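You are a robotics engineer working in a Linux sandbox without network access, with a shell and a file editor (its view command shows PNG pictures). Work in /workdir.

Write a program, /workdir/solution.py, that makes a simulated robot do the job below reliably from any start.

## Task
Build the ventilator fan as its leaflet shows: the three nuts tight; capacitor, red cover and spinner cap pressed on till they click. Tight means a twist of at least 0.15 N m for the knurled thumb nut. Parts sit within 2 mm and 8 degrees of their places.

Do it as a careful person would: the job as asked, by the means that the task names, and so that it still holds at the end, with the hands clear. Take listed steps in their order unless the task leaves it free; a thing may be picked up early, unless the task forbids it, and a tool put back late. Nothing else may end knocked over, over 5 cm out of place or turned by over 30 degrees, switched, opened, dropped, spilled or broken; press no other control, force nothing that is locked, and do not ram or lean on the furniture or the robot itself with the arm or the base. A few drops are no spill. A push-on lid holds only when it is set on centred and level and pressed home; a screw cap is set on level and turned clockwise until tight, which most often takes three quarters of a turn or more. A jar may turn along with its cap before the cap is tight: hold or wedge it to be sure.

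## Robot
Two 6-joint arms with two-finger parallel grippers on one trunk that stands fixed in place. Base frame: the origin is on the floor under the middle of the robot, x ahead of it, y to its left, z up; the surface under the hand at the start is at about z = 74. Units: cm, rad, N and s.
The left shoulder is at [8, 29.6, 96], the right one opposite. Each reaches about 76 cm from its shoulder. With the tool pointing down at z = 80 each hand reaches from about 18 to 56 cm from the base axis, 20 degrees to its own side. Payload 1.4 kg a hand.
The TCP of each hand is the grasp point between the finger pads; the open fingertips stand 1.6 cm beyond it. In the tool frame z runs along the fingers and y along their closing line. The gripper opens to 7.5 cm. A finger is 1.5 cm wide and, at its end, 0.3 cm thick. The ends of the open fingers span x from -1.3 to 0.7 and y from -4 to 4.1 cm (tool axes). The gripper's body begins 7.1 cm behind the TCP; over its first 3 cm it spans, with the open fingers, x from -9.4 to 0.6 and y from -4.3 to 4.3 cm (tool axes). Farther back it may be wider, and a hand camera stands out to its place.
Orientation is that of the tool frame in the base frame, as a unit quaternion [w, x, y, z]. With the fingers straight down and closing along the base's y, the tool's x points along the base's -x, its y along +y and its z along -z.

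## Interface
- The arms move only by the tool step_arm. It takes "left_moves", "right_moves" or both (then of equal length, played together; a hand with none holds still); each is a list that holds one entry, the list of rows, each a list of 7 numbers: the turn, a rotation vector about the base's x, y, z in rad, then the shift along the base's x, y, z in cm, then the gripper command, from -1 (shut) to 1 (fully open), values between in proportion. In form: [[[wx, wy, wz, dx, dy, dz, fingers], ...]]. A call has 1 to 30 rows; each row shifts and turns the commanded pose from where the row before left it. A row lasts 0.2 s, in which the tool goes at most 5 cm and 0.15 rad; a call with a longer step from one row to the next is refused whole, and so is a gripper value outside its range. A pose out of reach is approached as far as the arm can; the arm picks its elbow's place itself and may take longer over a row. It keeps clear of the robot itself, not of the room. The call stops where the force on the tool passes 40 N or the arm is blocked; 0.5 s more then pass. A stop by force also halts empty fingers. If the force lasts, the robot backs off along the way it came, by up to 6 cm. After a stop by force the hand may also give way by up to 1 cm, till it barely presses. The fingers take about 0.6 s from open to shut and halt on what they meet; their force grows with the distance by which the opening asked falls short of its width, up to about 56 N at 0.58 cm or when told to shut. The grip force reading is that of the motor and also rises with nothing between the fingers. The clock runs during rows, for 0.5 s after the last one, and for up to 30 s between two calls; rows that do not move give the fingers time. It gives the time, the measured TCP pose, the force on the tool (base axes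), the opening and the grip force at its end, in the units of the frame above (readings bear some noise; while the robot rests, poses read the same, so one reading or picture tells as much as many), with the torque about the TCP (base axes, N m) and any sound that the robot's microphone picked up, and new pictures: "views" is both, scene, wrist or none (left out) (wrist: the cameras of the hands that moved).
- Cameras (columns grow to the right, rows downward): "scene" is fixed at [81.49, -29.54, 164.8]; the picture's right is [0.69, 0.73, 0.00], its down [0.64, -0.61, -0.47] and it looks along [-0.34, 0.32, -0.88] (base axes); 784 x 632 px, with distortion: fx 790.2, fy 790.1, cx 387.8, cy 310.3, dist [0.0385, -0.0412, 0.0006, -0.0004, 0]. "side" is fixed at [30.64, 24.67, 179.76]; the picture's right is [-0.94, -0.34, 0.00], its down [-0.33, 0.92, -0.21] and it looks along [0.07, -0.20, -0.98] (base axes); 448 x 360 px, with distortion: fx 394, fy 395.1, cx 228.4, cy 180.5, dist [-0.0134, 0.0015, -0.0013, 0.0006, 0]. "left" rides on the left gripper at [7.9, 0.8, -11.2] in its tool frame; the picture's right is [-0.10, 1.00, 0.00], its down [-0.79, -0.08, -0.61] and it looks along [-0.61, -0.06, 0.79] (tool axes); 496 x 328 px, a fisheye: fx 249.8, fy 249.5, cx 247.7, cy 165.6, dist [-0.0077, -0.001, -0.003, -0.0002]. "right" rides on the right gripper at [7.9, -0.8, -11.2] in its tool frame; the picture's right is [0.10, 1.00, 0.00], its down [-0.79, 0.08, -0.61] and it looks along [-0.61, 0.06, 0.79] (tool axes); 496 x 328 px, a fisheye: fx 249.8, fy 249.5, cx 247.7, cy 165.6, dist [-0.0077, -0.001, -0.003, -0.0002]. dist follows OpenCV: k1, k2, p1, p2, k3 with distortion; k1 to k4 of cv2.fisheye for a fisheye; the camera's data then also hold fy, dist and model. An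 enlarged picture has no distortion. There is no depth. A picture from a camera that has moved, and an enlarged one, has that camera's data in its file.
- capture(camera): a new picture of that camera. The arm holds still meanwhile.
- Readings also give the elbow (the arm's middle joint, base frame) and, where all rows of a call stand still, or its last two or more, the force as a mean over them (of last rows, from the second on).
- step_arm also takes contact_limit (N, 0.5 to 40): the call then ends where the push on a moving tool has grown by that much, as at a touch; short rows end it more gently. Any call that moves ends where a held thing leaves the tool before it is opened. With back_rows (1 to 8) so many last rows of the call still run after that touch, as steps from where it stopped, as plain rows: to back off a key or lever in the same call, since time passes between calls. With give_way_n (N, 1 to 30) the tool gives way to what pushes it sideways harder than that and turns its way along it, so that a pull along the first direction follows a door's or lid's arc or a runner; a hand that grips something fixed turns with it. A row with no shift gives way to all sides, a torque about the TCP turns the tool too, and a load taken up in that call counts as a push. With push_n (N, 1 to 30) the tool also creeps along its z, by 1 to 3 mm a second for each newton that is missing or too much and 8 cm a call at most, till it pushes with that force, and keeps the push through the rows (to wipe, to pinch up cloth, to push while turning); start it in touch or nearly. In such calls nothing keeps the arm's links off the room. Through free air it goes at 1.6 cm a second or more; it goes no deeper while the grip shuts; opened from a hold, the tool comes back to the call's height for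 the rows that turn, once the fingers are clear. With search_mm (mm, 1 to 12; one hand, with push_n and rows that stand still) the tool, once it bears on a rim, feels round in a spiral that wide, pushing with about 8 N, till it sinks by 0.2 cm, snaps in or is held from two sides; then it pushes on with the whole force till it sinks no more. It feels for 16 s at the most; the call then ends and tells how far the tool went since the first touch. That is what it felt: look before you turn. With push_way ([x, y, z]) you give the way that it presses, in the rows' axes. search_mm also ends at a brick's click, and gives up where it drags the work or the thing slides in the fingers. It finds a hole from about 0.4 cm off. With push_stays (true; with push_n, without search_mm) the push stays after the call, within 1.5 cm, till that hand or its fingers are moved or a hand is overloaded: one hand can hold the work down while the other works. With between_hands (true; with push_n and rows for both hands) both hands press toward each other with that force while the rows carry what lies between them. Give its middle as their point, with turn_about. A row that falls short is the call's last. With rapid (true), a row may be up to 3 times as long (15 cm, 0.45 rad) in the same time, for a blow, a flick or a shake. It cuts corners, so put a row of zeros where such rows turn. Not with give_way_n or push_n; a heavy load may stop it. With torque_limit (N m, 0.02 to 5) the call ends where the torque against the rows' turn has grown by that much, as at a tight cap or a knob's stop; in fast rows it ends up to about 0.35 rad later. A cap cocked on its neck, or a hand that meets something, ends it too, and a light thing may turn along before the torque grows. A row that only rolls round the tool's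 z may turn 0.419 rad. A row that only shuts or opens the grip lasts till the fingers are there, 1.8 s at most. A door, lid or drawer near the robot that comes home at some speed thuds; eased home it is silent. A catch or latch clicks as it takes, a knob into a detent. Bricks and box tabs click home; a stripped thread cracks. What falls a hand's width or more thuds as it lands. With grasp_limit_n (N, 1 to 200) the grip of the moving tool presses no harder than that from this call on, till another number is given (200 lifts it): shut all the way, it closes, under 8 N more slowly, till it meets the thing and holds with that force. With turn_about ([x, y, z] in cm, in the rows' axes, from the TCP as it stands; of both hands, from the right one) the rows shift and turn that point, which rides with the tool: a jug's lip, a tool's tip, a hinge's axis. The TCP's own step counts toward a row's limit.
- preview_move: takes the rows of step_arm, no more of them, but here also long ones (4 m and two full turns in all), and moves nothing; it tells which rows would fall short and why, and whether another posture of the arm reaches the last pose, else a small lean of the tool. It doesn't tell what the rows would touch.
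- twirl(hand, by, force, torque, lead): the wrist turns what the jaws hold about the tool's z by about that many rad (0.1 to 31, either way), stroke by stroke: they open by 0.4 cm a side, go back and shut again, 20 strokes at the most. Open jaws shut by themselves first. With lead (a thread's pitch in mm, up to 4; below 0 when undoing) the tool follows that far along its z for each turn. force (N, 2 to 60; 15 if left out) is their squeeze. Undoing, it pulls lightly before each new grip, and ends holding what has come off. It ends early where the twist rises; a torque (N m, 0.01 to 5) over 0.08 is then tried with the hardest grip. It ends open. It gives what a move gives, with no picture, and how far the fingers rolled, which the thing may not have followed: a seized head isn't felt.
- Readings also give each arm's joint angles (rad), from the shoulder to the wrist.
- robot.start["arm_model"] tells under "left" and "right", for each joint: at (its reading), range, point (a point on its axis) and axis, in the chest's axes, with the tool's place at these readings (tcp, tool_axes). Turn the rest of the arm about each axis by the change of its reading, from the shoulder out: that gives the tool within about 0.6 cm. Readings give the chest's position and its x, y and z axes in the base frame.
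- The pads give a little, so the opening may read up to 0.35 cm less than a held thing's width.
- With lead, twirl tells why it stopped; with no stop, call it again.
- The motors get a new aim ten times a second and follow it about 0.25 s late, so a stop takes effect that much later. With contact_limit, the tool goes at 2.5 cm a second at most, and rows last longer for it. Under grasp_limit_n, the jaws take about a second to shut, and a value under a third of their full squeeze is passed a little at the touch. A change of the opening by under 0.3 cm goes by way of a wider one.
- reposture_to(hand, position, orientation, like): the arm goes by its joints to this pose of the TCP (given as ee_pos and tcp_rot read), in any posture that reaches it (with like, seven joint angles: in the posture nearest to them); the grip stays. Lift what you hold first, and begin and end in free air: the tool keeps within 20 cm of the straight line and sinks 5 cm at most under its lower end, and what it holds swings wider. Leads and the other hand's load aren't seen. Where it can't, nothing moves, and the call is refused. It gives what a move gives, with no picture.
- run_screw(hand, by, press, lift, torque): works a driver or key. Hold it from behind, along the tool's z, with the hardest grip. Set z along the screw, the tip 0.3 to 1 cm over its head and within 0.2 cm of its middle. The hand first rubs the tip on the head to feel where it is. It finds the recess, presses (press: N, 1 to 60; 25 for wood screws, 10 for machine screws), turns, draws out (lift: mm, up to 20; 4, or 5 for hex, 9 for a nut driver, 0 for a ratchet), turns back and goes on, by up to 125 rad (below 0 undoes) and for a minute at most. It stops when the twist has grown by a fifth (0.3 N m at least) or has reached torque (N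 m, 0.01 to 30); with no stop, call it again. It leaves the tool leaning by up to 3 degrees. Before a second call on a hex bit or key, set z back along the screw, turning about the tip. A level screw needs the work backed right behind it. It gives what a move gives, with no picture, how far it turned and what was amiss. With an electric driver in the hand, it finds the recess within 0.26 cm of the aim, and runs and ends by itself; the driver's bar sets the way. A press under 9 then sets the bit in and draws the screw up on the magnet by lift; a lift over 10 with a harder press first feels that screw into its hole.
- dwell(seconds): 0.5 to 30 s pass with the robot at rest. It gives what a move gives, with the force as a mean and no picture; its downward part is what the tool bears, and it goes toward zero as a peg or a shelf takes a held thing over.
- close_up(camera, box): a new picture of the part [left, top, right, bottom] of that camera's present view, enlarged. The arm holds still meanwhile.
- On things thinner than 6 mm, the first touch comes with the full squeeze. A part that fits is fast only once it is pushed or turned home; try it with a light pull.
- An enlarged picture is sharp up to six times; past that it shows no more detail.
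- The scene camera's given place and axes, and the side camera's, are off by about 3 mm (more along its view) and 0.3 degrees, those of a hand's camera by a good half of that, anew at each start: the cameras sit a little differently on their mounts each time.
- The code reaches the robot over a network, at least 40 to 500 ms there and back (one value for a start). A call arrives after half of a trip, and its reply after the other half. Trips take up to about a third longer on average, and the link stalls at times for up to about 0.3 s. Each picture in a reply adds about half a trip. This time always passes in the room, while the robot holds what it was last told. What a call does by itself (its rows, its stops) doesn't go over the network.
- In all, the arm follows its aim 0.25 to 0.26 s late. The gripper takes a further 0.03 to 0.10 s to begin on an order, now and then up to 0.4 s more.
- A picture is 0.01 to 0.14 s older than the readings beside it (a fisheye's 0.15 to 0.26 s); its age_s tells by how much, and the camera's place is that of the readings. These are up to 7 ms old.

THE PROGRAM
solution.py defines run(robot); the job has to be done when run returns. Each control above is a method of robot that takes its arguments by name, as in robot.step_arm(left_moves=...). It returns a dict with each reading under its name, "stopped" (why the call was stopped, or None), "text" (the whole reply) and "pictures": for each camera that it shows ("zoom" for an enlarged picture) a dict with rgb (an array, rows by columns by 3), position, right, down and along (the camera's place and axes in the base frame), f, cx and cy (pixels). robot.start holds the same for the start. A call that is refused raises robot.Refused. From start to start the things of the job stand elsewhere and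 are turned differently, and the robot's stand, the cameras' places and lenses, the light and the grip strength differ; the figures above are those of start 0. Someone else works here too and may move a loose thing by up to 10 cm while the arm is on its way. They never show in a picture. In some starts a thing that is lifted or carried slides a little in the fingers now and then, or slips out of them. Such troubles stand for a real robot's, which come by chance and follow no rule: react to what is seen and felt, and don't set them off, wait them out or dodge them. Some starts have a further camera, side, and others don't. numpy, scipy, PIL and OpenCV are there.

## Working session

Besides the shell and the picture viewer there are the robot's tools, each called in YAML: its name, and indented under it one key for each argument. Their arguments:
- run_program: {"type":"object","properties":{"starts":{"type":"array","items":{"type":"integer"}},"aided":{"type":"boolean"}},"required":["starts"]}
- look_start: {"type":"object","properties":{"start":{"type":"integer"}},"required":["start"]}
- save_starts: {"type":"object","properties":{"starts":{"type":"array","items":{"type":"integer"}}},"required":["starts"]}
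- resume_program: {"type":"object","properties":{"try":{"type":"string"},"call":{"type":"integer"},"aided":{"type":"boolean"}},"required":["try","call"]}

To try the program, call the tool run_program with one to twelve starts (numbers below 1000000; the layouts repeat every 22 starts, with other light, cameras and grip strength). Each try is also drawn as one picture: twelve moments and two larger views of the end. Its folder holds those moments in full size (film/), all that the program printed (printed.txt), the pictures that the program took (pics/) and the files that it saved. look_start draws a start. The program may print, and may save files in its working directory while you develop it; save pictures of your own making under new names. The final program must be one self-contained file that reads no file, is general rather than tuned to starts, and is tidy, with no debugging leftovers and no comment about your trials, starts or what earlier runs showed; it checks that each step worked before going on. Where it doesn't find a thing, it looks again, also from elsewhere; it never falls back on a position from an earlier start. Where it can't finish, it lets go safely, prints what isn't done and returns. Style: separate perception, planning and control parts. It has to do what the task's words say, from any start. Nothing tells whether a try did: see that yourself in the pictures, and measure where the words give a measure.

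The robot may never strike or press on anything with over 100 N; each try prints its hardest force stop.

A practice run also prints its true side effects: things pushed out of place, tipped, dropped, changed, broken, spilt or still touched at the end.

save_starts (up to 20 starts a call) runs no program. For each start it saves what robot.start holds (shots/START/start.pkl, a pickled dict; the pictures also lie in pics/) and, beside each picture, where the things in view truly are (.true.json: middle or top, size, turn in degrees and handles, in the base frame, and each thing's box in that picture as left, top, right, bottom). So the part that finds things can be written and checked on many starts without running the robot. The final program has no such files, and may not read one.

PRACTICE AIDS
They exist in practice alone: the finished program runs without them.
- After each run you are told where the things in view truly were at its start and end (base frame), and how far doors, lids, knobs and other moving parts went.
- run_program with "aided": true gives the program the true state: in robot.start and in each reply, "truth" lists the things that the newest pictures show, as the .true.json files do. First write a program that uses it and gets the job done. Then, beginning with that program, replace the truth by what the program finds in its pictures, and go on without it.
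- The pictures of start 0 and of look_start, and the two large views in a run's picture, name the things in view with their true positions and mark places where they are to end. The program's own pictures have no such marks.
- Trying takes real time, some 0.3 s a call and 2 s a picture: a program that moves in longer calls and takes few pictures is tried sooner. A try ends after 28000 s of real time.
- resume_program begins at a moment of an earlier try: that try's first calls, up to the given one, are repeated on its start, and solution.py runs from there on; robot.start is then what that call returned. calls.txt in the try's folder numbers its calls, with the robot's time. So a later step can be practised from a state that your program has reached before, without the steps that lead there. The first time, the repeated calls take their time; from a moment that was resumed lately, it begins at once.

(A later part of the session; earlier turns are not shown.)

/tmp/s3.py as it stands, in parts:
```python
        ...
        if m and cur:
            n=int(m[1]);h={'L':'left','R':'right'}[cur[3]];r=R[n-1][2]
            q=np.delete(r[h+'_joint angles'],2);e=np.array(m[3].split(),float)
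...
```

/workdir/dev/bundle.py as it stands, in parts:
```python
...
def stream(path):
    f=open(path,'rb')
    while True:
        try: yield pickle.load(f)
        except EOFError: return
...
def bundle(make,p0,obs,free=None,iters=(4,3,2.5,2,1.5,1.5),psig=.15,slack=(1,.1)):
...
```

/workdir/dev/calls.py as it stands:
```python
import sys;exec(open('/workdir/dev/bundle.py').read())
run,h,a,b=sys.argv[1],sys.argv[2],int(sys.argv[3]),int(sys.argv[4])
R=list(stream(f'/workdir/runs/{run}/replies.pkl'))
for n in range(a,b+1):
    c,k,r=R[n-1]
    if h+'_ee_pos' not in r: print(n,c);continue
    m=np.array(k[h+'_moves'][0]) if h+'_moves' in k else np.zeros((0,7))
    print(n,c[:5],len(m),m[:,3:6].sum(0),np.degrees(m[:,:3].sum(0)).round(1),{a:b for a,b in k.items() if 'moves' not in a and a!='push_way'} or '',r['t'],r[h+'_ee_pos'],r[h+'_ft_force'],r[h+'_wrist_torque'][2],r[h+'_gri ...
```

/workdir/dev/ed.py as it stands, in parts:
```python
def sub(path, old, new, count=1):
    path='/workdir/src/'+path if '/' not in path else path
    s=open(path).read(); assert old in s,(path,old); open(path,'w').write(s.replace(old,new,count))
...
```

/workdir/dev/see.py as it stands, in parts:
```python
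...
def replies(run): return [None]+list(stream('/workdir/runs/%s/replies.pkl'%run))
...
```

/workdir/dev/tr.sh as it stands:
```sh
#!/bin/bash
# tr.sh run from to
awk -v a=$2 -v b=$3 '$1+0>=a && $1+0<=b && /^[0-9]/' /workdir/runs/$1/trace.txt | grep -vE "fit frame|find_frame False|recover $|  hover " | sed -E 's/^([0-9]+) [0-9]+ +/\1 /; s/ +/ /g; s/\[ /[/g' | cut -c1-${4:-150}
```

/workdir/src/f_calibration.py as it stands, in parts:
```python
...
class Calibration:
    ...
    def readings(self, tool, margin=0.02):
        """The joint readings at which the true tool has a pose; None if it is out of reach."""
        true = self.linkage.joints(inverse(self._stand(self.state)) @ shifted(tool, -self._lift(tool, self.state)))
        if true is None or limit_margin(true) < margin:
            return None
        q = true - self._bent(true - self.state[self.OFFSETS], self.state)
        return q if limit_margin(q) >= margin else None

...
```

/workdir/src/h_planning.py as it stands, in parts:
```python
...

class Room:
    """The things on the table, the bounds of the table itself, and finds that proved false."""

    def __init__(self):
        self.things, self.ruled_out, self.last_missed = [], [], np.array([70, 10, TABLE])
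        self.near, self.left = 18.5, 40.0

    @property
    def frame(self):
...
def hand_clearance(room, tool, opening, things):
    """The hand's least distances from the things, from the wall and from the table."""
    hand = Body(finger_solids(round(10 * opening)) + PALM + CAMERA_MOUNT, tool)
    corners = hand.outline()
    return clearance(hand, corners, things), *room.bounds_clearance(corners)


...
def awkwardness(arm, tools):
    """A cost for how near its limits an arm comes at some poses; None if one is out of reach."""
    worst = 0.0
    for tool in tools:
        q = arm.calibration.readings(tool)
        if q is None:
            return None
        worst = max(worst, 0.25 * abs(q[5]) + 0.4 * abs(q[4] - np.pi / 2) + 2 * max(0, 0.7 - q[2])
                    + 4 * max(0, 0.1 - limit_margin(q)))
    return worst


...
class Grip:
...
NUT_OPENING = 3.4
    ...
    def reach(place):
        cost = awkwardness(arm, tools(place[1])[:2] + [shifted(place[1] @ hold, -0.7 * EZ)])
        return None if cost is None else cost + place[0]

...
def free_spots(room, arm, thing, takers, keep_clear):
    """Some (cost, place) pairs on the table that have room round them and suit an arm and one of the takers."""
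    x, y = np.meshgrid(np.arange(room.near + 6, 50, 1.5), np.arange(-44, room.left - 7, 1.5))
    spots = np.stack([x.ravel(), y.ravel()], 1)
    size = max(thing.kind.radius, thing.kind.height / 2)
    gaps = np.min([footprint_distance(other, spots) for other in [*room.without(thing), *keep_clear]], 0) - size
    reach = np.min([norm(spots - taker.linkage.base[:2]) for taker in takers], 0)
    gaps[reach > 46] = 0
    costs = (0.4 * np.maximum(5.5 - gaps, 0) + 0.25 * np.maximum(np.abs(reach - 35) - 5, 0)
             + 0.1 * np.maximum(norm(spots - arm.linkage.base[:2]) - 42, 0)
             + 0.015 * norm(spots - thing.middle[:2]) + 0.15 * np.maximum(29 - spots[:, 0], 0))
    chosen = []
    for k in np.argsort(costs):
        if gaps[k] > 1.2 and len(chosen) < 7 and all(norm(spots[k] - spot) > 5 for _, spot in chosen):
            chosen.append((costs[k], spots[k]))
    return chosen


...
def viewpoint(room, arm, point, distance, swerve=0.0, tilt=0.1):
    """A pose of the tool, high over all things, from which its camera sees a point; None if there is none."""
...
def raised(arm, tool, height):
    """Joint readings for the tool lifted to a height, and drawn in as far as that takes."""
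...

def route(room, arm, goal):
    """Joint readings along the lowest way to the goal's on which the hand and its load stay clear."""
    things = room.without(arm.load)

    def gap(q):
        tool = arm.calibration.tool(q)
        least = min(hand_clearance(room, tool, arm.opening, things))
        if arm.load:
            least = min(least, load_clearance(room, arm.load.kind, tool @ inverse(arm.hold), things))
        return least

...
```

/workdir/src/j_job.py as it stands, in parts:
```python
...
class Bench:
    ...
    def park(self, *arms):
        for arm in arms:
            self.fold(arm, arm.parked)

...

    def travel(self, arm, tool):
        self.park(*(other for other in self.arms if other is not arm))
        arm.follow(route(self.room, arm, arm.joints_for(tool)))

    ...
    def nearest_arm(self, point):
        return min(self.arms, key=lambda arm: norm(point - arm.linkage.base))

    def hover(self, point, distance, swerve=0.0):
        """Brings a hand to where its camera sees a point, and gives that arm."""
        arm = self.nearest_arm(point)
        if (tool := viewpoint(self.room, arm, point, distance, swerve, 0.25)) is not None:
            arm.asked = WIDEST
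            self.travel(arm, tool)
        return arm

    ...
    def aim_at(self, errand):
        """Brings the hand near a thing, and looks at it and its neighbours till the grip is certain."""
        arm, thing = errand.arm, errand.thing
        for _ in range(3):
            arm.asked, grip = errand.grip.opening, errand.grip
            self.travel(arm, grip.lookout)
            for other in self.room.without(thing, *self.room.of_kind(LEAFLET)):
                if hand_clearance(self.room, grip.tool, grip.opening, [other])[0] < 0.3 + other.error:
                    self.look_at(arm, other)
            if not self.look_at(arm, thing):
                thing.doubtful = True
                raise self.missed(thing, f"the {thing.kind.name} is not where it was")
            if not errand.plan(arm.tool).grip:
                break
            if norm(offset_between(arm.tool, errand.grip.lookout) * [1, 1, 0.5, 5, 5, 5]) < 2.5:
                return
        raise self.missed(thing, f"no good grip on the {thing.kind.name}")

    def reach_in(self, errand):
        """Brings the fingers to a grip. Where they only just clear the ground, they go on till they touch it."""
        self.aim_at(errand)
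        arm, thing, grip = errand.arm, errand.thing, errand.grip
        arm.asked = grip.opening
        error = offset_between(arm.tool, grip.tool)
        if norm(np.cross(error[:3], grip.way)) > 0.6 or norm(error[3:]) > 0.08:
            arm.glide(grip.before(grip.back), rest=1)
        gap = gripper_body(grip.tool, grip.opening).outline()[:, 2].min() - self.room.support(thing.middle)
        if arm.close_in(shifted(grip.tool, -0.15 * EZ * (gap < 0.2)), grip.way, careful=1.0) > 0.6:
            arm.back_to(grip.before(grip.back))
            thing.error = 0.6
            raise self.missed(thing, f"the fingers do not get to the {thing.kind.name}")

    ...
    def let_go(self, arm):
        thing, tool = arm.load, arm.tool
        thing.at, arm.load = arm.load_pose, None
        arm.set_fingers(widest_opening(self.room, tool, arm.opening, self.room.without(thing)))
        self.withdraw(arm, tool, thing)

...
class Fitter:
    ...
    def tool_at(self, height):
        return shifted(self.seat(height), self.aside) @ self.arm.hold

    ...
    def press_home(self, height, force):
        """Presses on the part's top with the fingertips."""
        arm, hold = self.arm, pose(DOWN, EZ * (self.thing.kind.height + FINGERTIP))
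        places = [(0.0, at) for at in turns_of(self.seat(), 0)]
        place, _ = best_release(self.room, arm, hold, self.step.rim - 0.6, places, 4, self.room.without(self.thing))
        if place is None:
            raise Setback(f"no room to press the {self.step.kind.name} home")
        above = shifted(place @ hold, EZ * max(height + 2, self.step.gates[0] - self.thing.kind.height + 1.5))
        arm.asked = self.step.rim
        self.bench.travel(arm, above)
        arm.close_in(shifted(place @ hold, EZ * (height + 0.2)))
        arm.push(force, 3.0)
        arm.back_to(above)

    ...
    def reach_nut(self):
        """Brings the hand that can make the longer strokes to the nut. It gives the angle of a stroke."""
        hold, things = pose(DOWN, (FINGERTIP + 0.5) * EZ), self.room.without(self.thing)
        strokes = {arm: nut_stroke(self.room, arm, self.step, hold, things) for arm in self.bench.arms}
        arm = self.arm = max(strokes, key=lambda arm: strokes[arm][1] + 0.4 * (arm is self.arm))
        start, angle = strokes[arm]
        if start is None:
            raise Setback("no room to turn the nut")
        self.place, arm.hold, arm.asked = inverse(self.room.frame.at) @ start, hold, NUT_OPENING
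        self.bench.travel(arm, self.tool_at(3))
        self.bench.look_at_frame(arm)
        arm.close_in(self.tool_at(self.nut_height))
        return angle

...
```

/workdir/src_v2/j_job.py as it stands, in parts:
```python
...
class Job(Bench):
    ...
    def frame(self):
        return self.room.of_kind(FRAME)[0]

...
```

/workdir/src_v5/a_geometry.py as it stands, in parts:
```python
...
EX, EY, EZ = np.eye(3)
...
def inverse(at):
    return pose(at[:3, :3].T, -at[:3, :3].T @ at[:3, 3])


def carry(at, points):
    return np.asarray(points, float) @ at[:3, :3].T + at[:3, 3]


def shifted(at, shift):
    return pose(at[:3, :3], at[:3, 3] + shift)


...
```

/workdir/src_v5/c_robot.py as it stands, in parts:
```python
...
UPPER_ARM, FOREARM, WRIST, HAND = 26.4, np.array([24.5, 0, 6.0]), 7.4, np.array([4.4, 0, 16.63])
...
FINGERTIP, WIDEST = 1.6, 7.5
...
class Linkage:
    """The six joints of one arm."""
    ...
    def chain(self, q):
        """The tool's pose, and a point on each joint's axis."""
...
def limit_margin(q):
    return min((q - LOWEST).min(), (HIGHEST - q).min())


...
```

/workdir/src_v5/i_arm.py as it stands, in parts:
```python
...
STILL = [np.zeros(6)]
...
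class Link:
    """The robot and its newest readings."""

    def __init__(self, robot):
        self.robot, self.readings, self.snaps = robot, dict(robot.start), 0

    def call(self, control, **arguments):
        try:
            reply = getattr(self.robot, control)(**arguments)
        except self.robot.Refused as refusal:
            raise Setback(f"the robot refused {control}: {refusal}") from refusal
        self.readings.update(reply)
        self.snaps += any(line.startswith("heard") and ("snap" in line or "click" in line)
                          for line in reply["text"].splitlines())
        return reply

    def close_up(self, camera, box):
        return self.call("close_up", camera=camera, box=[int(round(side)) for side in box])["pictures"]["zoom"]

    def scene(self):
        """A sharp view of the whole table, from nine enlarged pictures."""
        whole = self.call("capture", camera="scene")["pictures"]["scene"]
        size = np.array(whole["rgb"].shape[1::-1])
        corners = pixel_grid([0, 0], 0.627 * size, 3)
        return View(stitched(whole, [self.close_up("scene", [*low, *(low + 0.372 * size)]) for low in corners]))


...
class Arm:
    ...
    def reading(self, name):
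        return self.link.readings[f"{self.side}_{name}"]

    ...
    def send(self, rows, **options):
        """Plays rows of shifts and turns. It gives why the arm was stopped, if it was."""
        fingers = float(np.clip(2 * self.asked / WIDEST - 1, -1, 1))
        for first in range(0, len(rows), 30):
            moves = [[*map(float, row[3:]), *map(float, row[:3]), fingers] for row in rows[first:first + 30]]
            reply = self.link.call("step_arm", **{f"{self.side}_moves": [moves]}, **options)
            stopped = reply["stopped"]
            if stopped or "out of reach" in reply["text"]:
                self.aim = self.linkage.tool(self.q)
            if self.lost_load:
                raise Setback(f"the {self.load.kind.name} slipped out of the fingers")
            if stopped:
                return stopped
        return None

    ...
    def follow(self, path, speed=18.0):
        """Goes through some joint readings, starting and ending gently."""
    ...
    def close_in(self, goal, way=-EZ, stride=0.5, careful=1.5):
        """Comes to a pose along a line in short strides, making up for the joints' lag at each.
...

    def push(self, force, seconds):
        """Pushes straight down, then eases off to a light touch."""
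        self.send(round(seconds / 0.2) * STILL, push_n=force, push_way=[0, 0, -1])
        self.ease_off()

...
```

```bash
cd /workdir && cat src/g_finding.py
```

```text
# ======================================================================================
# Perception: finding things anywhere in a picture
# ======================================================================================

# For each material its brightness, redness and blueness against the table's, and how far they vary.
# Some have further looks: in glare, where they mirror the board or the wall, or from near by.
GLARE = (0.9, 0.06, 0.06), (0.2, 0.09, 0.09)
PALETTE = {
    "table": [((0.0, 0.005, 0.0), (0.2, 0.03, 0.03))],
    "plate": [((0.22, 0.0, 0.03), (0.3, 0.035, 0.03))],
    "wood": [((0.1, 0.36, -0.33), (0.35, 0.07, 0.09)), ((0.2, 0.27, -0.21), (0.35, 0.04, 0.04))],
    "grey": [((0.45, 0.1, 0.05), (0.35, 0.03, 0.035)), GLARE],
    "steel": [((0.05, 0.11, 0.03), (0.5, 0.04, 0.05)), ((0.1, 0.2, -0.05), (0.3, 0.04, 0.05)), GLARE],
    "white": [((0.65, 0.12, 0.02), (0.33, 0.045, 0.055)), GLARE],
    "black": [((-0.9, 0.1, 0.03), (0.3, 0.08, 0.08)), ((-0.65, 0.3, -0.13), (0.22, 0.07, 0.08)),
              ((-0.45, 0.06, 0.08), (0.13, 0.03, 0.03))],
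    "brown": [((-0.45, 0.3, -0.04), (0.35, 0.08, 0.08))],
    "red": [((-0.15, 1.05, 0.03), (0.4, 0.33, 0.09))],
    "copper": [((-0.15, 0.62, -0.45), (0.4, 0.13, 0.17))],
    "orange": [((-0.05, 0.66, -0.68), (0.4, 0.1, 0.18))],
    "brass": [((-0.2, 0.3, -0.77), (0.4, 0.07, 0.17))],
    "teal": [((0.12, -0.62, 0.13), (0.35, 0.18, 0.06))],
}


def stitched(whole, tiles, zoom=2.7):
    """One enlarged picture from tiles, each brought to the exposure of the whole picture."""
    size = tuple(int(zoom * side) for side in whole["rgb"].shape[1::-1])
    result = {**whole, "rgb": cv2.resize(whole["rgb"], size)}
    result.update({key: zoom * whole[key] for key in ("f", "cx", "cy")})
    for tile in tiles:
        def mapping(target):
            scale = target["f"] / tile["f"]
            return np.array([[scale, 0, target["cx"] - scale * tile["cx"]],
                             [0, scale, target["cy"] - scale * tile["cy"]]])
        same = cv2.warpAffine(whole["rgb"], mapping(whole), tile["rgb"].shape[1::-1], flags=cv2.WARP_INVERSE_MAP)
        pair = np.array([image[::6, ::6].reshape(-1, 3) for image in (same, tile["rgb"])], float)
        pair = pair[:, ((pair > 25) & (pair < 235)).all((0, 2))]
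        gain = np.median(pair[0] / pair[1], 0) if pair.size else np.ones(3)
        cv2.warpAffine(cv2.transform(tile["rgb"], np.diag(gain)), mapping(result), size, result["rgb"],
                       cv2.INTER_LINEAR, cv2.BORDER_TRANSPARENT)
    return result


def pixel_grid(low, high, count):
    return np.stack(np.meshgrid(*np.linspace(low, high, count).T), -1).reshape(-1, 2)


def attitudes(kind, tilts):
    """The turns that a thing may have at these tilts, in steps fine enough for a fit to start from."""
    stride = np.clip(0.6 / max(kind.radius, kind.height / 2), 0.1, 0.5)
    for tilt in tilts:
        if tilt % 180 == 0:
            spins, yaws = [0], np.arange(0, max(kind.period, stride), stride)
        else:
            spins, yaws = [0, np.pi / 2] if kind.period else [0], np.arange(0, 2 * np.pi, stride)
        if tilt <= 90 or not kind.two_ended:
            for spin, yaw in itertools.product(spins, yaws):
                yield rot(yaw * EZ) @ rot(np.radians(tilt) * EX) @ rot(spin * EZ)


class Finder:
    """Looks for things in one view: first for patches of their colour, then for their edges.

    For a hand's view, hand is the gripper. That camera also sees things from their shaded side.
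    """

    def __init__(self, view, room, hand=None):
        self.view, self.room, self.hiding = view, room, [hand] if hand else []
        self.latitude = np.float32([2.0, 1.2, 1.2] if hand else [1, 1, 1])
        self.scale = view.scale(view.at_height(view.size / 2, TABLE))
        self.shrink = min(1.0, 9 / self.scale)
        small = cv2.resize(view.rgb, None, fx=self.shrink, fy=self.shrink, interpolation=cv2.INTER_AREA)
        self.hues = cv2.transform(np.log(small + np.float32(12)), np.array([[1 / 3] * 3, [1, -1, 0], [0, -1, 1]]))
        self.hues -= self.table_hue()
        self.hues[..., 0] -= self.lighting()
        self.likeness = functools.cache(self._likeness)

    def sample(self, image, pixels):
        places = np.clip((pixels + 0.5) * self.shrink, 0, np.array(image.shape[1::-1]) - 1).astype(int)
        return image[places[:, 1], places[:, 0]]

    def known(self, rays):
        """Distance along each ray to the known thing that it meets first, and the colour there."""
        depth, colours = np.full(len(rays), np.inf), np.full(len(rays), "table", object)
        for body in self.room.things + self.hiding:
            distance, colour = body.cast(self.view.eye, rays)
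            nearer = distance < depth
            depth[nearer], colours[nearer] = distance[nearer], colour[nearer]
        return depth, colours

    def table_hue(self):
        pixels = pixel_grid([0, 0], self.view.size - 1, 70)
        x, y, _ = self.view.at_height(pixels, TABLE).T
        colours = self.known(self.view.rays(pixels))[1]
        table = (colours == "table") & (x > 21) & (x < 80) & (y > -45) & (y < self.room.left)
        chosen = table if table.sum() > 300 else np.isin(colours, ["table", "plate", "wood"])
        hues = self.sample(self.hues, pixels[chosen]) - [PALETTE[colour][-1][0] for colour in colours[chosen]]
        typical = np.abs(hues - np.median(hues, 0))[:, 1:].max(1)
        return np.median(hues[typical <= np.median(typical)], 0)

    def lighting(self):
        """How much brighter than elsewhere the table is round each pixel."""
        coarse = cv2.resize(self.hues, None, fx=0.125, fy=0.125, interpolation=cv2.INTER_NEAREST)
        table = np.float32((np.abs(coarse) < [0.7, 0.05, 0.04]).all(-1))
        total, weight = (cv2.GaussianBlur(image, (0, 0), 3.0) for image in (table * coarse[..., 0], table))
        return cv2.resize(total / (weight + 0.02), self.hues.shape[1::-1])

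    def _likeness(self, colour):
        """From 0 to 1 for each pixel: how much it looks like a material."""
        if colour in ("print", "blank"):
            white = cv2.morphologyEx(self.likeness("white"), cv2.MORPH_CLOSE, np.ones((5, 5)))
            ink = cv2.morphologyEx(self.hues[..., 0], cv2.MORPH_BLACKHAT, np.ones((5, 5))) > 0.12
            inked = np.minimum(6 * cv2.GaussianBlur(cv2.erode(white, np.ones((3, 3))) * ink, (0, 0), 2.0), 1)
            return white * (0.3 + 0.7 * (inked if colour == "print" else 1 - inked))
        latitude = 1 if colour in ("table", "plate") else self.latitude
        misses = np.min([np.square((self.hues - middle) / (tolerance * latitude)).sum(-1)
                         for middle, tolerance in np.float32(PALETTE[colour])], 0)
        likeness = 1 / (1 + (misses / 5) ** 3)
        return likeness if colour in ("table", "plate") else likeness * (1 - self.likeness("table"))

    def patches(self, kind, count):
        """The pixels at which the patches most like a kind's lie."""
        colour, width, height = kind.patch
        coarse = min(1.0, 8 / (width * self.scale * self.shrink))
        likeness = cv2.resize(self.likeness(colour), None, fx=coarse, fy=coarse, interpolation=cv2.INTER_AREA)
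        size = width * self.scale * self.shrink * coarse
        blobs = cv2.GaussianBlur(likeness, (0, 0), 0.33 * size) - cv2.GaussianBlur(likeness, (0, 0), 0.8 * size)
        rows, columns = np.nonzero((blobs >= cv2.dilate(blobs, np.ones((5, 5)))) & (blobs > 0.04))
        pixels = (np.stack([columns, rows], 1)[np.argsort(-blobs[rows, columns])] + 0.5) / (coarse * self.shrink) - 0.5
        pixels = pixels[self.room.holds(self.view.at_height(pixels, TABLE + height), 1.5)]
        return [pixel for pixel in pixels if not self.explained(pixel, kind) and self.on_table(pixel, width)][:count]

    def explained(self, pixel, kind):
        """Whether most of a patch's colour belongs to things that are known already."""
        colour, width, _ = kind.patch
        pixels = pixel_grid(pixel - 0.45 * width * self.scale, pixel + 0.45 * width * self.scale, 7)
        likeness = self.sample(self.likeness(colour), pixels)
        colours = self.known(self.view.rays(pixels))[1]
        return likeness @ np.isin(colours, ["table", "wood", "plate", "brown"]) < 0.4 * likeness.sum()

    def on_table(self, pixel, width):
        """Whether a patch has the table or the board round it, as the leaflet's drawings have not."""
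        angles = np.linspace(0, 2 * np.pi, 40)[:, None]
        ring = pixel + (0.6 * width + 1.5) * self.scale * np.hstack([np.cos(angles), np.sin(angles)])
        grounds = [self.sample(self.likeness(colour), ring) for colour in ("table", "wood", "plate")]
        return np.max(grounds, 0).mean() > 0.25

    def colour_score(self, thing):
        """From 0 to 1: how well the picture shows the colours that a thing would have."""
        corners = self.view.project(thing.outline())
        pixels = pixel_grid(corners.min(0), corners.max(0), 22)
        pixels = pixels[self.view.shows(pixels)]
        rays = self.view.rays(pixels)
        depth, colours = thing.cast(self.view.eye, rays)
        colours[depth >= self.known(rays)[0]] = ""
        shown = [(self.sample(self.likeness(colour), pixels[colours == colour])) for colour in set(colours) - {""}]
        return sum(v.mean() * len(v) ** 0.5 for v in shown) / (sum(len(v) ** 0.5 for v in shown) + 1e-9)

    def starts(self, kind, pixel, turn):
        """The poses with this turn in which a thing would rest with its patch at a pixel."""
        patch, foot = turn[:, 2] * kind.patch[2], (kind.outline @ turn[2]).min()
        for level in {self.room.support(self.view.at_height(pixel, TABLE + z)) for z in (0, 2, 4)}:
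            yield pose(turn, self.view.at_height(pixel, level - foot + patch[2]) - patch)

    def steadiness(self, thing):
        """From 0 to 1: how likely a thing is to lie so. It needs something under it, and room."""
        corners = thing.outline()
        lowest = corners[corners[:, 2] < corners[:, 2].min() + 0.15].mean(0)
        gap = min([other.distance(np.vstack([corners, thing.middle])).min() for other in self.room.things] + [9])
        afloat = min(abs(level - lowest[2]) for level in self.room.levels(lowest, 0.3)) > 0.45
        if afloat or gap < -0.4 or not self.room.holds(thing.middle):
            return 0.0
        if thing.tilt < 0.1:
            return 1.0
        propped = gap < 0.3 and lowest[2] < TABLE + 0.4 and thing.kind.height < 2 * thing.kind.radius
        return 0.8 if abs(thing.tilt - np.pi / 2) < 0.12 else 0.7 if propped or thing.tilt > 3.04 else 0.5

    def best_pose(self, kind, pixel, tilts):
        """The likeliest pose of a thing at a patch, and its merit."""
        scale = self.view.scale(self.view.at_height(pixel, TABLE))
        leeway = 0.5 + 0.15 * max(kind.patch[1], 1.5 * kind.height)
        view = self.view.around(pixel, (np.hypot(kind.radius, kind.height) + 0.5 + leeway) * scale, 360)
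        reach = leeway * scale * view.f / self.view.f
        others = [body for body in self.room.things if self.near(body, pixel, kind)] + self.hiding
        guesses = []
        for turn in attitudes(kind, tilts):
            for at in self.starts(kind, pixel, turn):
                edges = Edges(view, Body(kind.solids, at), others)
                if len(edges.points) > 8:
                    (score, shift), = edges.best_shifts(at, reach)
                    middle = carry(at, kind.middle)
                    at = shifted(at, view.at_height(view.project(middle) + shift, middle[2]) - middle)
                    guesses.append((score * edges.share ** 0.3, Thing(kind, at)))
        guesses = sorted(guesses, key=lambda guess: -guess[0])[:24]
        guesses = sorted(guesses, key=lambda guess: -guess[0] * self.colour_score(guess[1]))
        best, best_merit = None, 0.0
        for _, thing in guesses[:3 if len(tilts) == 1 else 6]:
            for radius in (8, 3):
                fit = fit_pose(view, thing, resting_spread(thing), others, radius)
                thing.at = fit.at
            merit = fit.score / kind.contrast * fit.share ** 0.3 * self.colour_score(thing) * self.steadiness(thing)
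            if merit > best_merit:
                best, best_merit = thing, merit
        return best, best_merit

    def near(self, thing, pixel, kind):
        away = thing.middle - self.view.eye
        size = sum(np.hypot(k.radius, k.height) for k in (kind, thing.kind))
        return norm(np.cross(away, self.view.rays(pixel))) < size

    def rival(self, thing):
        """The pose on the other side of the board's edge that would look the same, if there is one."""
        foot = thing.outline()[:, 2].min()
        for level in self.room.levels(thing.middle, 2):
            middle = self.view.at_height(self.view.project(thing.middle), thing.middle[2] + level - foot)
            other = Thing(thing.kind, shifted(thing.at, middle - thing.middle))
            if abs(level - foot) > 0.6 and self.steadiness(other):
                return other.at
        return None

    def find(self, wanted, tilts, least, spare):
        """Adds to the room the missing things of the wanted kinds that show with at least this merit."""
        wanted = [kind for kind in self.room.missing() if kind in wanted]
        finds = [(*self.best_pose(kind, pixel, tilts), pixel) for kind in dict.fromkeys(wanted)
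                 for pixel in self.patches(kind, wanted.count(kind) + spare)]
        for thing, merit, pixel in sorted(finds, key=lambda find: -find[1]):
            if merit < least or thing.kind not in wanted or self.room.is_ruled_out(thing):
                continue
            if not self.explained(pixel, thing.kind) and self.steadiness(thing):
                wanted.remove(thing.kind)
                thing.rival = self.rival(thing) if thing.kind.radius < 4 else None
                unclear = merit < 0.25 or thing.tilt > 0.1 or thing.kind in (CAP, ROTOR) or thing.rival is not None
                thing.doubtful = unclear and thing.kind is not BOARD
                self.room.things.append(thing)

    def find_surroundings(self):
        """The wall runs along the board's left. The leaflet stands behind the board and to its right."""
        board, = self.room.of_kind(BOARD)
        at = shifted(upright(*board.at[:2, 3], TABLE), (21, -24, 0))
        view = self.view.around(self.view.project(carry(at, LEAFLET.middle)), 45 * self.scale, 500)
        fit = search_pose(view, Body(LEAFLET.solids, at), spread_of([2.5, 3.5, 0.05], [0.002, 0.002, 0.03]))
        self.room.things.append(Thing(LEAFLET, fit.at if fit.score > 0.2 else at))
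        self.room.left = board.middle[1] + 26.3

    def find_missing(self, kinds=tuple(KIT)):
        """Large things first, as they hide others; then clear cases before faint and slanting ones."""
        kinds = set(kinds)
        self.find(kinds & {BOARD, FRAME}, [0], 0.15, 2)
        if self.room.of_kind(BOARD) and not self.room.of_kind(LEAFLET):
            self.find_surroundings()
        parts = kinds - {BOARD, FRAME}
        self.find(parts & {PROPELLER, SHIELD, STATOR}, [0], 0.25, 2)
        if not self.hiding:
            self.find(parts - {FUSE, CAP}, [0], 0.33, 10)
        self.find(parts, [0, 90, 180], 0.18, 5 if self.hiding else 9)
        self.find(parts, [30, 60, 120, 150], 0.16, 1)


def frame_in_scene(view, frame, error):
    """The pose at which the scene camera shows the frame, if that is about so far from where it is thought."""
    view = view.around(view.project(frame.middle), (14 + 3 * error) * view.scale(frame.middle), 500)
    spread = spread_of([error, error, 0.05], [0.002, 0.002, 0.04])
    solids = [Body(part.solids, part.at) for part in frame.fitted if error < 2]
    fits = [search_pose(view, Body(frame.solids, frame.at @ upright(0, 0, 0, yaw)), spread, solids)
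            for yaw in ([0] if error < 2 else degrees(-60, 60, 6))]
    fit = max(fits, key=lambda fit: fit.score)
    return fit.at if fit.score > 0.15 else None
```

```bash
cd /workdir && export OPENBLAS_NUM_THREADS=1 && sed -i "s/r=R\[n-1\]\[2\]$/r=next(x[2] for x in R[n-1::-1] if h+'_joint angles' in x[2])/" /tmp/s3.py && python /tmp/s3.py; python dev/calls.py 016_start234 right 168 178 | cut -c1-170;  python dev/calls.py 015_start156 right 119 125 | cut -c1-170
```

```text
014_start132 821 Errand cap tilt 34 elbow 1.90 [-0.07  0.3  -0.77] [' the left arm cannot reach that far']
014_start132 833 Errand cap tilt 30 elbow 1.90 [-0.15  0.2  -0.7 ] [' the fingers missed the spinner cap']
014_start132 848 Errand cap tilt 30 elbow 1.90 [-0.23  0.23 -0.8 ] [' the fingers missed the spinner cap']
015_start157 231 Errand nut tilt 44 elbow 0.77 [-0.1   0.02 -0.14] [' the fingers missed the nut']
015_start166 177 Errand carrier tilt 44 elbow 0.84 [-0.18  0.03 -0.16] [' the fuse carrier does not lie right in the fingers']
015_start167 103 Errand bearing tilt 49 elbow 0.72 [0.02 0.   0.09] [' the fingers missed the bearing']
016_start234 138 Fitting cover tilt 0 elbow 0.58 [ 0.63 -0.1   0.4 ] [' the fingers do not get to the red cover']
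016_start234 146 Fitting cover tilt 0 elbow 0.64 [ 0.06  0.08 -0.03] [' the fingers missed the red cover']
016_start234 179 Errand cover tilt 34 elbow 1.51 [-0.75  0.6   0.2 ] [' the fingers do not get to the red cover']
0.45 0.55 vert 1 err 0.02 p90 0.02 xy 0.01 bad 0 r 55
0.45 0.55 tilt 2 err 0.33 p90 0.43 xy 0.18 bad 0 r 70
0.55 0.7 vert 10 err 0.21 p90 0.36 xy 0.16 bad 2 r 51
0.55 0.7 tilt 17 err 0.17 p90 0.34 xy 0.13 bad 0 r 64
0.7 0.9 vert 46 err 0.15 p90 0.26 xy 0.09 bad 0 r 49
0.7 0.9 tilt 53 err 0.13 p90 0.22 xy 0.10 bad 3 r 61
0.9 1.2 vert 26 err 0.13 p90 0.19 xy 0.08 bad 0 r 46
0.9 1.2 tilt 16 err 0.19 p90 0.30 xy 0.15 bad 0 r 58
1.2 3 vert 176 err 0.11 p90 0.18 xy 0.09 bad 0 r 35
1.2 3 tilt 24 err 0.26 p90 0.80 xy 0.16 bad 4 r 32
168 step_ 7 [-0.05  1.01  5.27] [-0.   0.1 -0.1]  296.5 [35.65, -42.31, 80.69] [0.2, 0.1, -1.0] 0.03 4.41 
169 close_up
170 step_ 12 [ 1.57 -4.84  0.21] [46.3  6.3 -5. ]  300.4 [37.02, -46.86, 82.43] [-4.8, 4.9, 2.9] 0.02 4.41 
171 close_up
172 step_ 2 [-0.16  0.28  0.04] [0.9 1.  0. ]  302.1 [36.98, -46.74, 82.86] [-0.3, 0.7, 3.0] 0.03 4.41 
173 step_ 7 [-0.33  2.06 -4.65] [-0.3 -0.6  0.1]  304.3 [37.65, -46.84, 80.37] [-4.2, 0.8, 11.6] 0.03 4.41 
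174 step_ 5 [-0.83  2.   -2.39] [2.6 2.6 1. ]  306.1 [37.68, -46.28, 79.56] [-11.3, 4.7, 15.5] 0.0 4.41 
175 step_ 4 [-0.86  1.48 -1.61] [0.  0.1 0. ]  307.7 [37.5, -45.2, 76.79] [-8.2, -0.4, 18.9] 0.2 4.4 
176 step_ 3 [-0.8   0.83  0.16] [0. 0. 0.]  309.1 [37.27, -44.93, 76.8] [2.9, -16.4, 21.1] 0.49 4.41 
177 step_ 3 [-0.63  0.64  0.21] [0. 0. 0.]  310.5 [37.17, -44.81, 76.84] [3.7, -16.2, 22.8] 0.52 4.4 
178 step_ 3 [-0.57  0.56  0.17] [0. 0. 0.]  311.9 [37.11, -44.74, 76.84] [4.6, -16.3, 22.2] 0.54 4.4 
119 step_ 3 [ 0.08 -0.06 -1.76] [ 2.1  0.3 -0.6]  245.9 [35.13, -42.79, 79.38] [-2.8, 2.1, 0.7] -0.01 2.35 
120 step_ 3 [-0.17 -0.03 -0.4 ] [ 0.4  0.2 -0.1]  247.6 [35.21, -42.83, 79.34] [2.8, 0.3, 0.8] 0.0 2.35 
121 step_ 3 [-0.2  -0.03 -0.33] [0. 0. 0.]  249.1 [35.26, -42.89, 79.12] [4.3, -0.5, -1.1] -0.09 2.35 
122 step_ 3 [-0.24  0.02 -0.12] [0. 0. 0.]  250.6 [35.36, -42.91, 78.81] [3.3, -0.1, 1.5] -0.03 2.35 
123 step_ 3 [-0.   0.  -0.7] [ 0.  0. -0.]  252.2 [35.37, -42.94, 78.7] [2.9, 0.4, 2.1] -0.02 2.35 
124 step_ 2 [0. 0. 0.] [0. 0. 0.]  253.9 [35.28, -42.86, 78.44] [0.9, -0.1, 2.7] 0.02 3.96 
125 step_ 6 [ 1.24 -2.23  3.61] [-0.2 -0.3 -0.4]  256.1 [35.87, -44.45, 81.33] [-2.1, 4.2, -0.1] -0.04 3.96 
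```

```bash
cd /workdir && export OPENBLAS_NUM_THREADS=1 && cat > /tmp/s4.py <<'E'
exec(open('/workdir/dev/bundle.py').read())
lk=Linkage('right',[0,0,96])
for d in sorted(glob.glob('/workdir/runs/01[3456]_start*')):
    if not os.path.exists(d+'/replies.pkl'): continue
    R=list(stream(d+'/replies.pkl'));last=None
    for n,(c,k,r) in enumerate(R):
        if 'right_joint angles' not in r or 'right_moves' not in k: continue
        q=np.delete(r['right_joint angles'],2);t,p=lk.chain(q)
        le='leant' in r['text']
        if p[3:,1].min()<-54 or le:
            key=(tuple((p[3]/4).round()),le)
            if key!=last: print(d[-12:],n+1,'LEANT' if le else '     ','wrist',p[3].round(0),'knuckle',p[4].round(0),'q',q)
            last=key
E
python /tmp/s4.py | head -60
```

```text
015_start156 116       wrist [ 44. -55. 102.] knuckle [ 41. -53.  95.] q [-0.58  0.9   1.36  1.43  1.33  0.29]
015_start156 119       wrist [ 45. -56.  97.] knuckle [ 42. -54.  90.] q [-0.59  1.07  1.23  1.4   1.31  0.28]
015_start156 121 LEANT wrist [ 45. -56.  96.] knuckle [ 42. -54.  90.] q [-0.59  1.07  1.24  1.39  1.3   0.28]
015_start156 125 LEANT wrist [ 46. -58.  98.] knuckle [ 43. -56.  92.] q [-0.61  1.1   1.09  1.52  1.31  0.26]
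016_start231 167       wrist [ 41. -59.  97.] knuckle [ 40. -58.  90.] q [-0.69  1.    1.37  1.04  1.01  1.03]
016_start231 169       wrist [ 41. -59. 108.] knuckle [ 40. -57. 101.] q [-0.68  0.81  1.24  1.38  1.01  1.04]
016_start231 188       wrist [ 42. -59.  98.] knuckle [ 40. -58.  90.] q [-0.68  0.99  1.35  1.06  1.02  1.04]
016_start231 190       wrist [ 42. -59. 108.] knuckle [ 40. -58. 101.] q [-0.68  0.82  1.21  1.38  1.02  1.04]
016_start234 170 LEANT wrist [ 42. -63.  99.] knuckle [ 39. -61.  93.] q [-0.75  1.1   1.09  1.52  1.16  0.57]
016_start234 172 LEANT wrist [ 42. -63.  99.] knuckle [ 39. -61.  93.] q [-0.75  1.1   1.07  1.55  1.16  0.57]
016_start234 173 LEANT wrist [ 41. -62.  98.] knuckle [ 39. -60.  91.] q [-0.74  1.06  1.2   1.35  1.15  0.6 ]
016_start234 174 LEANT wrist [ 41. -62.  97.] knuckle [ 39. -60.  90.] q [-0.74  1.07  1.23  1.32  1.14  0.6 ]
016_start234 177       wrist [ 40. -60.  95.] knuckle [ 38. -58.  88.] q [-0.72  1.01  1.43  1.1   1.13  0.62]
016_start234 181 LEANT wrist [ 42. -63.  98.] knuckle [ 39. -60.  92.] q [-0.74  1.11  1.11  1.57  1.16  0.56]
016_start234 182 LEANT wrist [ 33. -59. 106.] knuckle [ 30. -55. 100.] q [-0.82  0.6   1.7   1.45  1.19  0.5 ]
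016_start234 183       wrist [ 33. -58. 106.] knuckle [ 30. -55. 100.] q [-0.8   0.58  1.72  1.51  1.19  0.52]
016_start234 184 LEANT wrist [ 42. -63.  98.] knuckle [ 39. -60.  92.] q [-0.75  1.11  1.09  1.55  1.17  0.56]
016_start234 186 LEANT wrist [ 38. -62.  97.] knuckle [ 36. -60.  91.] q [-0.78  0.99  1.37  1.29  1.09  0.73]
016_start234 187       wrist [ 38. -60.  95.] knuckle [ 36. -58.  89.] q [-0.75  0.99  1.47  1.16  1.07  0.77]
016_start234 191       wrist [ 38. -59.  94.] knuckle [ 36. -57.  87.] q [-0.74  1.    1.51  1.11  1.06  0.79]
016_start234 192       wrist [ 38. -59.  95.] knuckle [ 36. -57.  89.] q [-0.74  0.97  1.51  1.15  1.06  0.78]
```

```bash
cd /workdir && export OPENBLAS_NUM_THREADS=1 && dev/tr.sh 016_start234 126 147 140; python dev/calls.py 016_start234 right 129 140 | cut -c1-150
```

```text
127 close_in 4 [-0. 0.02 -0.04] 0.3
128 lower -0.00 -> True
128 h -0.12 F [-1.7, 0.1, 3.4]
128 let_go L
132 fit fuse carrier s0.60 sh0.67 d [-0.01 -0.02 0.01] [-0.1 0.7 -0.5] chi0
132 misfit -> 0.01 0.01
132 secure -> True
132 DONE fuse carrier cpu 23
132 fit step:red cover
132 take Fitting R cover[57.4 -33.9 73.9] cost 1.1 tilt0 w3.9 o5.5
135 fit red cover s0.36 sh1.00 d [-0.43 0.05 -0.08] [0.1 0.1 -0.7] chi1
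138 close_in 3 [0.63 -0.1 0.4 ] 2.6
139 SETBACK the fingers do not get to the red cover
140 fit step:red cover
140 take Fitting R cover[57.1 -33.8 73.8] cost 1.9 tilt0 w3.9 o5.5
142 fit red cover s0.31 sh1.00 d [-0.03 0.83 0.03] [-0. -0.1 0.5] chi2
146 close_in 4 [0.06 0.08 -0.03] 0.5
129 step_ 0 [0. 0. 0.] [0. 0. 0.]  226.5 [20.08, -34.2, 104.69] [0.2, -0.4, -0.2] 0.03 7.51 
130 step_ 0 [0. 0. 0.] [0. 0. 0.]  228.3 [20.07, -34.21, 104.68] [1.0, 0.1, 1.5] 0.01 7.51 
131 close_up
132 close_up
133 step_ 0 [0. 0. 0.] [0. 0. 0.]  233.0 [20.07, -34.2, 104.68] [-0.1, 0.5, 0.4] 0.02 7.51 
134 step_ 18 [ 37.23  -0.44 -25.28] [ -0.7  13.4 104.5]  237.4 [57.31, -34.84, 80.24] [5.8, -0.8, 0.6] -0.01 5.53 
135 close_up
136 step_ 5 [-0.42  0.23 -3.41] [ 0.4  0.5 -0.1]  239.8 [58.35, -34.82, 77.44] [-6.9, -0.4, 1.9] -0.02 5.49 
137 step_ 3 [-1.06  0.15 -0.57] [ 0.5  2.6 -0.2]  241.2 [56.43, -34.62, 76.14] [1.0, -0.3, 0.6] 0.0 5.52 
138 step_ 3 [ 0.3   0.02 -0.24] [-0.  0.  0.]  242.6 [56.19, -34.49, 75.5] [2.6, 0.1, 0.8] 0.02 5.52 
139 step_ 6 [ 0.77 -0.14  4.44] [-0.1 -2.5 -0.3]  244.5 [56.78, -34.48, 79.55] [8.1, -0.5, 0.5] 0.03 5.52 
140 step_ 13 [-4.15  0.45 10.43] [-0.   0.1  0. ]  247.9 [52.66, -34.13, 89.6] [0.7, -0.2, -0.6] 0.03 5.52 
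```

```bash
cd /workdir && export OPENBLAS_NUM_THREADS=1 && python - <<'E'
exec(open('dev/ed.py').read())
# arm
sub(I,'''        self.snaps += any(line.startswith("heard") and ("snap" in line or "click" in line)
                          for line in reply["text"].splitlines())
''','''        heard = " ".join(line for line in reply["text"].splitlines() if line.startswith("heard"))
        self.snaps += ("snap" in heard or "click" in heard) - ("pop" in heard)
''')
sub(I,'''    """The robot and its newest readings."""''','''    """The robot and its newest readings. snaps counts the catches heard to take, less those heard to let go."""''')
sub(I,'''            stopped = reply["stopped"]
''','''            stopped = reply["stopped"] or "leant on" in reply["text"] and "it touched something"
''')
sub(I,'''    def push(self, force, seconds):''','''    def unload(self):
        """Raises the command till the hand hardly presses, so that it does not sink when the fingers open."""
        height = self.reading("ee_pos")[2]
        for _ in range(5):
            if self.reading("ft_force")[2] < 3.6 or self.reading("ee_pos")[2] > height + 0.15:
                return
            self.aim = shifted(self.aim, 0.4 * EZ)
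            self.send([np.r_[0.4 * EZ, 0, 0, 0]] + STILL)

    def push(self, force, seconds):''')
# planning
sub(H,'''        if q is None:
            return None
        worst = max(worst, 0.25 * abs(q[5]) + 0.4 * abs(q[4] - np.pi / 2) + 2 * max(0, 0.7 - q[2])
                    + 4 * max(0, 0.1 - limit_margin(q)))''','''        elbow_room = carry(tool, -HAND)[1] - NEXT_WORKPLACE
        if q is None or elbow_room < 0:
            return None
        worst = max(worst, 0.25 * abs(q[5]) + 0.4 * abs(q[4] - np.pi / 2) + 2 * max(0, 0.7 - q[2])
                    + 4 * max(0, 0.1 - limit_margin(q)) + 0.2 * max(0, 6 - elbow_room))''')
sub(H,'''    """A cost for how near its limits an arm comes at some poses; None if one is out of reach."""''','''    """A cost for how near its limits, or the next workplace, an arm comes at some poses; None if it is past them."""''')
sub(H,'''class Room:''','''NEXT_WORKPLACE = -51.0


class Room:''')
sub(H,'elbow_room = carry','wrist_room = carry');sub(H,'elbow_room','wrist_room',5)
sub(H,'np.arange(-44, room.left - 7, 1.5)','np.arange(-39.5, room.left - 7, 1.5)')
sub(H,'''def route(room, arm, goal):''','''def room_to_open(room, arm, opening):
    """Joint readings for the least rise after which the fingers can go to an opening; None if they need none."""
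    for rise in range(0, 12, 2):
        q = raised(arm, arm.tool, arm.tool[2, 3] + rise) if rise else arm.q
        if q is not None and all(hand_clearance(room, arm.calibration.tool(q), width, room.things)[0] > 0.7
                                 for width in np.linspace(arm.opening, opening, 4)):
            return q if rise else None
    return None


def route(room, arm, goal):''')
sub(H,'''min(hand_clearance(room, tool, arm.opening, things))''','''min(hand_clearance(room, tool, max(arm.opening, arm.asked), things))''')
# job
sub(J,'''    def travel(self, arm, tool):
        self.park(*(other for other in self.arms if other is not arm))
''','''    def travel(self, arm, tool, opening=None):
        """Brings a hand to a pose, and its empty fingers to an opening as soon as they have room for that."""
        self.park(*(other for other in self.arms if other is not arm))
        if opening is not None:
            if abs(opening - arm.opening) > 0.3 and (q := room_to_open(self.room, arm, opening)) is not None:
                arm.follow(route(self.room, arm, q))
            arm.asked = opening
''')
sub(J,'''    def hover(self, point, distance, swerve=0.0):
        """Brings a hand to where its camera sees a point, and gives that arm."""
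        arm = self.nearest_arm(point)
        if (tool := viewpoint(self.room, arm, point, distance, swerve, 0.25)) is not None:
            arm.asked = WIDEST
            self.travel(arm, tool)
''','''    def hover(self, point, distance, swerve=0.0, arm=None):
        """Brings a hand to where its camera sees a point, and gives that arm."""
        arm = arm or self.nearest_arm(point)
        if (tool := viewpoint(self.room, arm, point, distance, swerve, 0.25)) is not None:
            self.travel(arm, tool, WIDEST)
''')
sub(J,'''            arm.asked, grip = errand.grip.opening, errand.grip
            self.travel(arm, grip.lookout)
''','''            grip = errand.grip
            self.travel(arm, grip.lookout, grip.opening)
''')
sub(J,'''        if arm.close_in(shifted(grip.tool, -0.15 * EZ * (gap < 0.2)), grip.way, careful=1.0) > 0.6:''',
'''        goal = shifted(grip.tool, -0.15 * EZ * (gap < 0.2))
        if arm.close_in(goal, grip.way, careful=np.clip(grip.back - 1.3, 1.0, 2.2)) > 0.6:''')
sub(J,'''        thing, tool = arm.load, arm.tool
        thing.at, arm.load = arm.load_pose, None
''','''        arm.unload()
        thing, tool = arm.load, arm.tool
        thing.at, arm.load = arm.load_pose, None
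''')
sub(J,'''        arm.asked = self.step.rim
        self.bench.travel(arm, above)
''','''        self.bench.travel(arm, above, self.step.rim)
''')
sub(J,'''        self.place, arm.hold, arm.asked = inverse(self.room.frame.at) @ start, hold, NUT_OPENING
        self.bench.travel(arm, self.tool_at(3))
''','''        self.place, arm.hold = inverse(self.room.frame.at) @ start, hold
        self.bench.travel(arm, self.tool_at(3), NUT_OPENING)
''')
E
grep -n "asked" src/j_job.py; cat dev/bundle.py | head -30; cat dev/plan1.py | head -30
```

```text
36:            arm.asked = opening
190:        arm.asked = grip.opening
413:        arm.asked = NUT_OPENING
431:        arm.asked = 0
542:            arm.load, arm.asked, fitter.aside = None, arm.grip.opening, np.zeros(3)
exec(open('/workdir/dev/lib.py').read())
from scipy.spatial import cKDTree
BYNAME={v.name:v for v in list(globals().values()) if isinstance(v,Kind)}
def stream(path):
    f=open(path,'rb')
    while True:
        try: yield pickle.load(f)
        except EOFError: return
def zoom_files(run):
    ns=[k+1 for k,r in enumerate(stream(f'/workdir/runs/{run}/replies.pkl')) if r[0]=='close_up']
    fs=sorted(glob.glob(f'/workdir/runs/{run}/pics/*_zoom.png'),key=lambda p:int(os.path.basename(p).split('_')[0]))
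    return dict(zip(ns,fs))
def fits(run,name=None):
    out=[];files=zoom_files(run)
    for e in stream(f'/workdir/runs/{run}/fits.pkl'):
        if name and e['name']!=[name]: continue
        p=files.get(e['n'])
        if p is None: continue
        rgb=cv2.imread(p)[...,::-1].copy()
        e['view']=View(dict(rgb=rgb,f=e['f'],cx=e['c'][0],cy=e['c'][1]),e['cam'])
        e['others']=[Thing(BYNAME[n],a) if isinstance(n,str) else gripper_body(a,n/10) for n,a in e['others'] if n is not None]
        out.append(e)
    return out
def bundle(make,p0,obs,free=None,iters=(4,3,2.5,2,1.5,1.5),psig=.15,slack=(1,.1)):
    free=free or list(p0);p=dict(p0);SP=spread_of(*slack)
    for rad in iters:
        S=make(p);n=len(free);A=np.eye(n)/psig**2;b=-np.array([p[k]-p0[k] for k in free])/psig**2
        DS=[make({**p,k:p[k]+1e-4}) for k in free];sc=[]
        for o in obs:
            v,oth=o['view'],o['others'];sp_=o.get('sp',SP)
exec(open('/workdir/dev/mock.py').read().split("if __name__")[0])
def setup(k):
    R=Mock(k);job=Job(R);R.job=job;job.room.things=layout(k);job.room.left=job.room.of_kind(BOARD)[0].middle[1]+26.3
    job.room.frame.at=upright(33,0,74,yaw_of(job.room.frame.at));return job
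def tell(e,t0=None):
    print(type(e).__name__,e.arm.side,e.thing.kind.name,e.thing.middle.round(1),'cost %.1f'%e.cost,'tilt %d'%np.degrees(angle_between(e.grip.tool[:3,2],-EZ)) if e.grip else '', '%.1fs'%(time.process_time()-t0) if t0 else '',flush=True)
if __name__=='__main__':
    job=setup(int(sys.argv[1]));room=job.room;step=[s for s in job.steps if sys.argv[2] in s.kind.name][0]
    for th in room.loose(step.kind):
      for arm in job.arms:
        for e in ways_on(room,arm,th,step,job.arms)+[Raking(room,arm,th,job.arms)]:
            t0=time.process_time();tell(e.plan(),t0)
```

```bash
cd /workdir && export OPENBLAS_NUM_THREADS=1 && cat runs/01[2-6]*/trace.txt | grep -o "heard.*" | sort | uniq -c; for d in runs/01[456]_start*; do grep -B3 "DONE fuse" $d/trace.txt | grep -E "fit fuse|misfit" | tr '\n' ' ' | sed -E 's/ +/ /g' | cut -c1-130 | sed "s/^/${d: -3} /"; echo; done | grep -v '^$'
```

```text
      1 heard: pop
     69 heard: snap
      1 heard: thud
220 135 222 fit fuse carrier s0.67 sh0.73 d [ 0.01 0.03 -0.02] [ 0.5 -0.3 0.6] chi0 135 222 misfit -> -0.02 0.01 
221 163 275 fit fuse carrier s0.72 sh0.85 d [ 0.03 -0. 0.05] [ 1.1 0.3 -0.4] chi0 163 275 misfit -> 0.05 0.02 
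222 202 326 fit fuse carrier s0.62 sh0.68 d [ 0.01 -0. 0.06] [0.3 0.6 0. ] chi0 202 326 misfit -> 0.06 0.01 
223 188 313 fit fuse carrier s0.57 sh0.67 d [-0.01 0.01 0.02] [ 0.8 -0.2 -0.1] chi0 188 313 misfit -> 0.02 0.02 
224 206 301 fit fuse carrier s0.40 sh0.69 d [ 0.06 0.04 -0.2 ] [-0.9 0.7 0. ] chi2 206 301 misfit -> -0.20 0.02 
225 171 319 fit fuse carrier s0.61 sh0.73 d [ 0.08 -0.02 0.01] [ 0. 0.5 -0. ] chi1 171 319 misfit -> 0.01 0.01 
230 153 265 fit fuse carrier s0.66 sh0.73 d [ 0.02 -0.03 -0. ] [0.1 0.8 0.3] chi0 153 265 misfit -> -0.00 0.02 
231 296 466 fit fuse carrier s0.34 sh0.67 d [-0.04 0.06 0.08] [-3.3 -3.9 0.1] chi6 296 466 misfit -> 0.07 0.09 
232 208 402 fit fuse carrier s0.75 sh0.84 d [0.02 0.01 0. ] [-0.2 0.5 0.1] chi0 208 402 misfit -> 0.00 0.01 
233 167 255 fit fuse carrier s0.62 sh0.65 d [ 0.02 0.04 -0.09] [-0.3 -0.3 -0.5] chi1 167 255 misfit -> -0.09 0.01 
234 132 228 fit fuse carrier s0.60 sh0.67 d [-0.01 -0.02 0.01] [-0.1 0.7 -0.5] chi0 132 228 misfit -> 0.01 0.01 
239 208 358 fit fuse carrier s0.71 sh0.86 d [-0.01 -0.02 0.08] [0.5 0.4 0.7] chi0 208 358 misfit -> 0.08 0.01 
```

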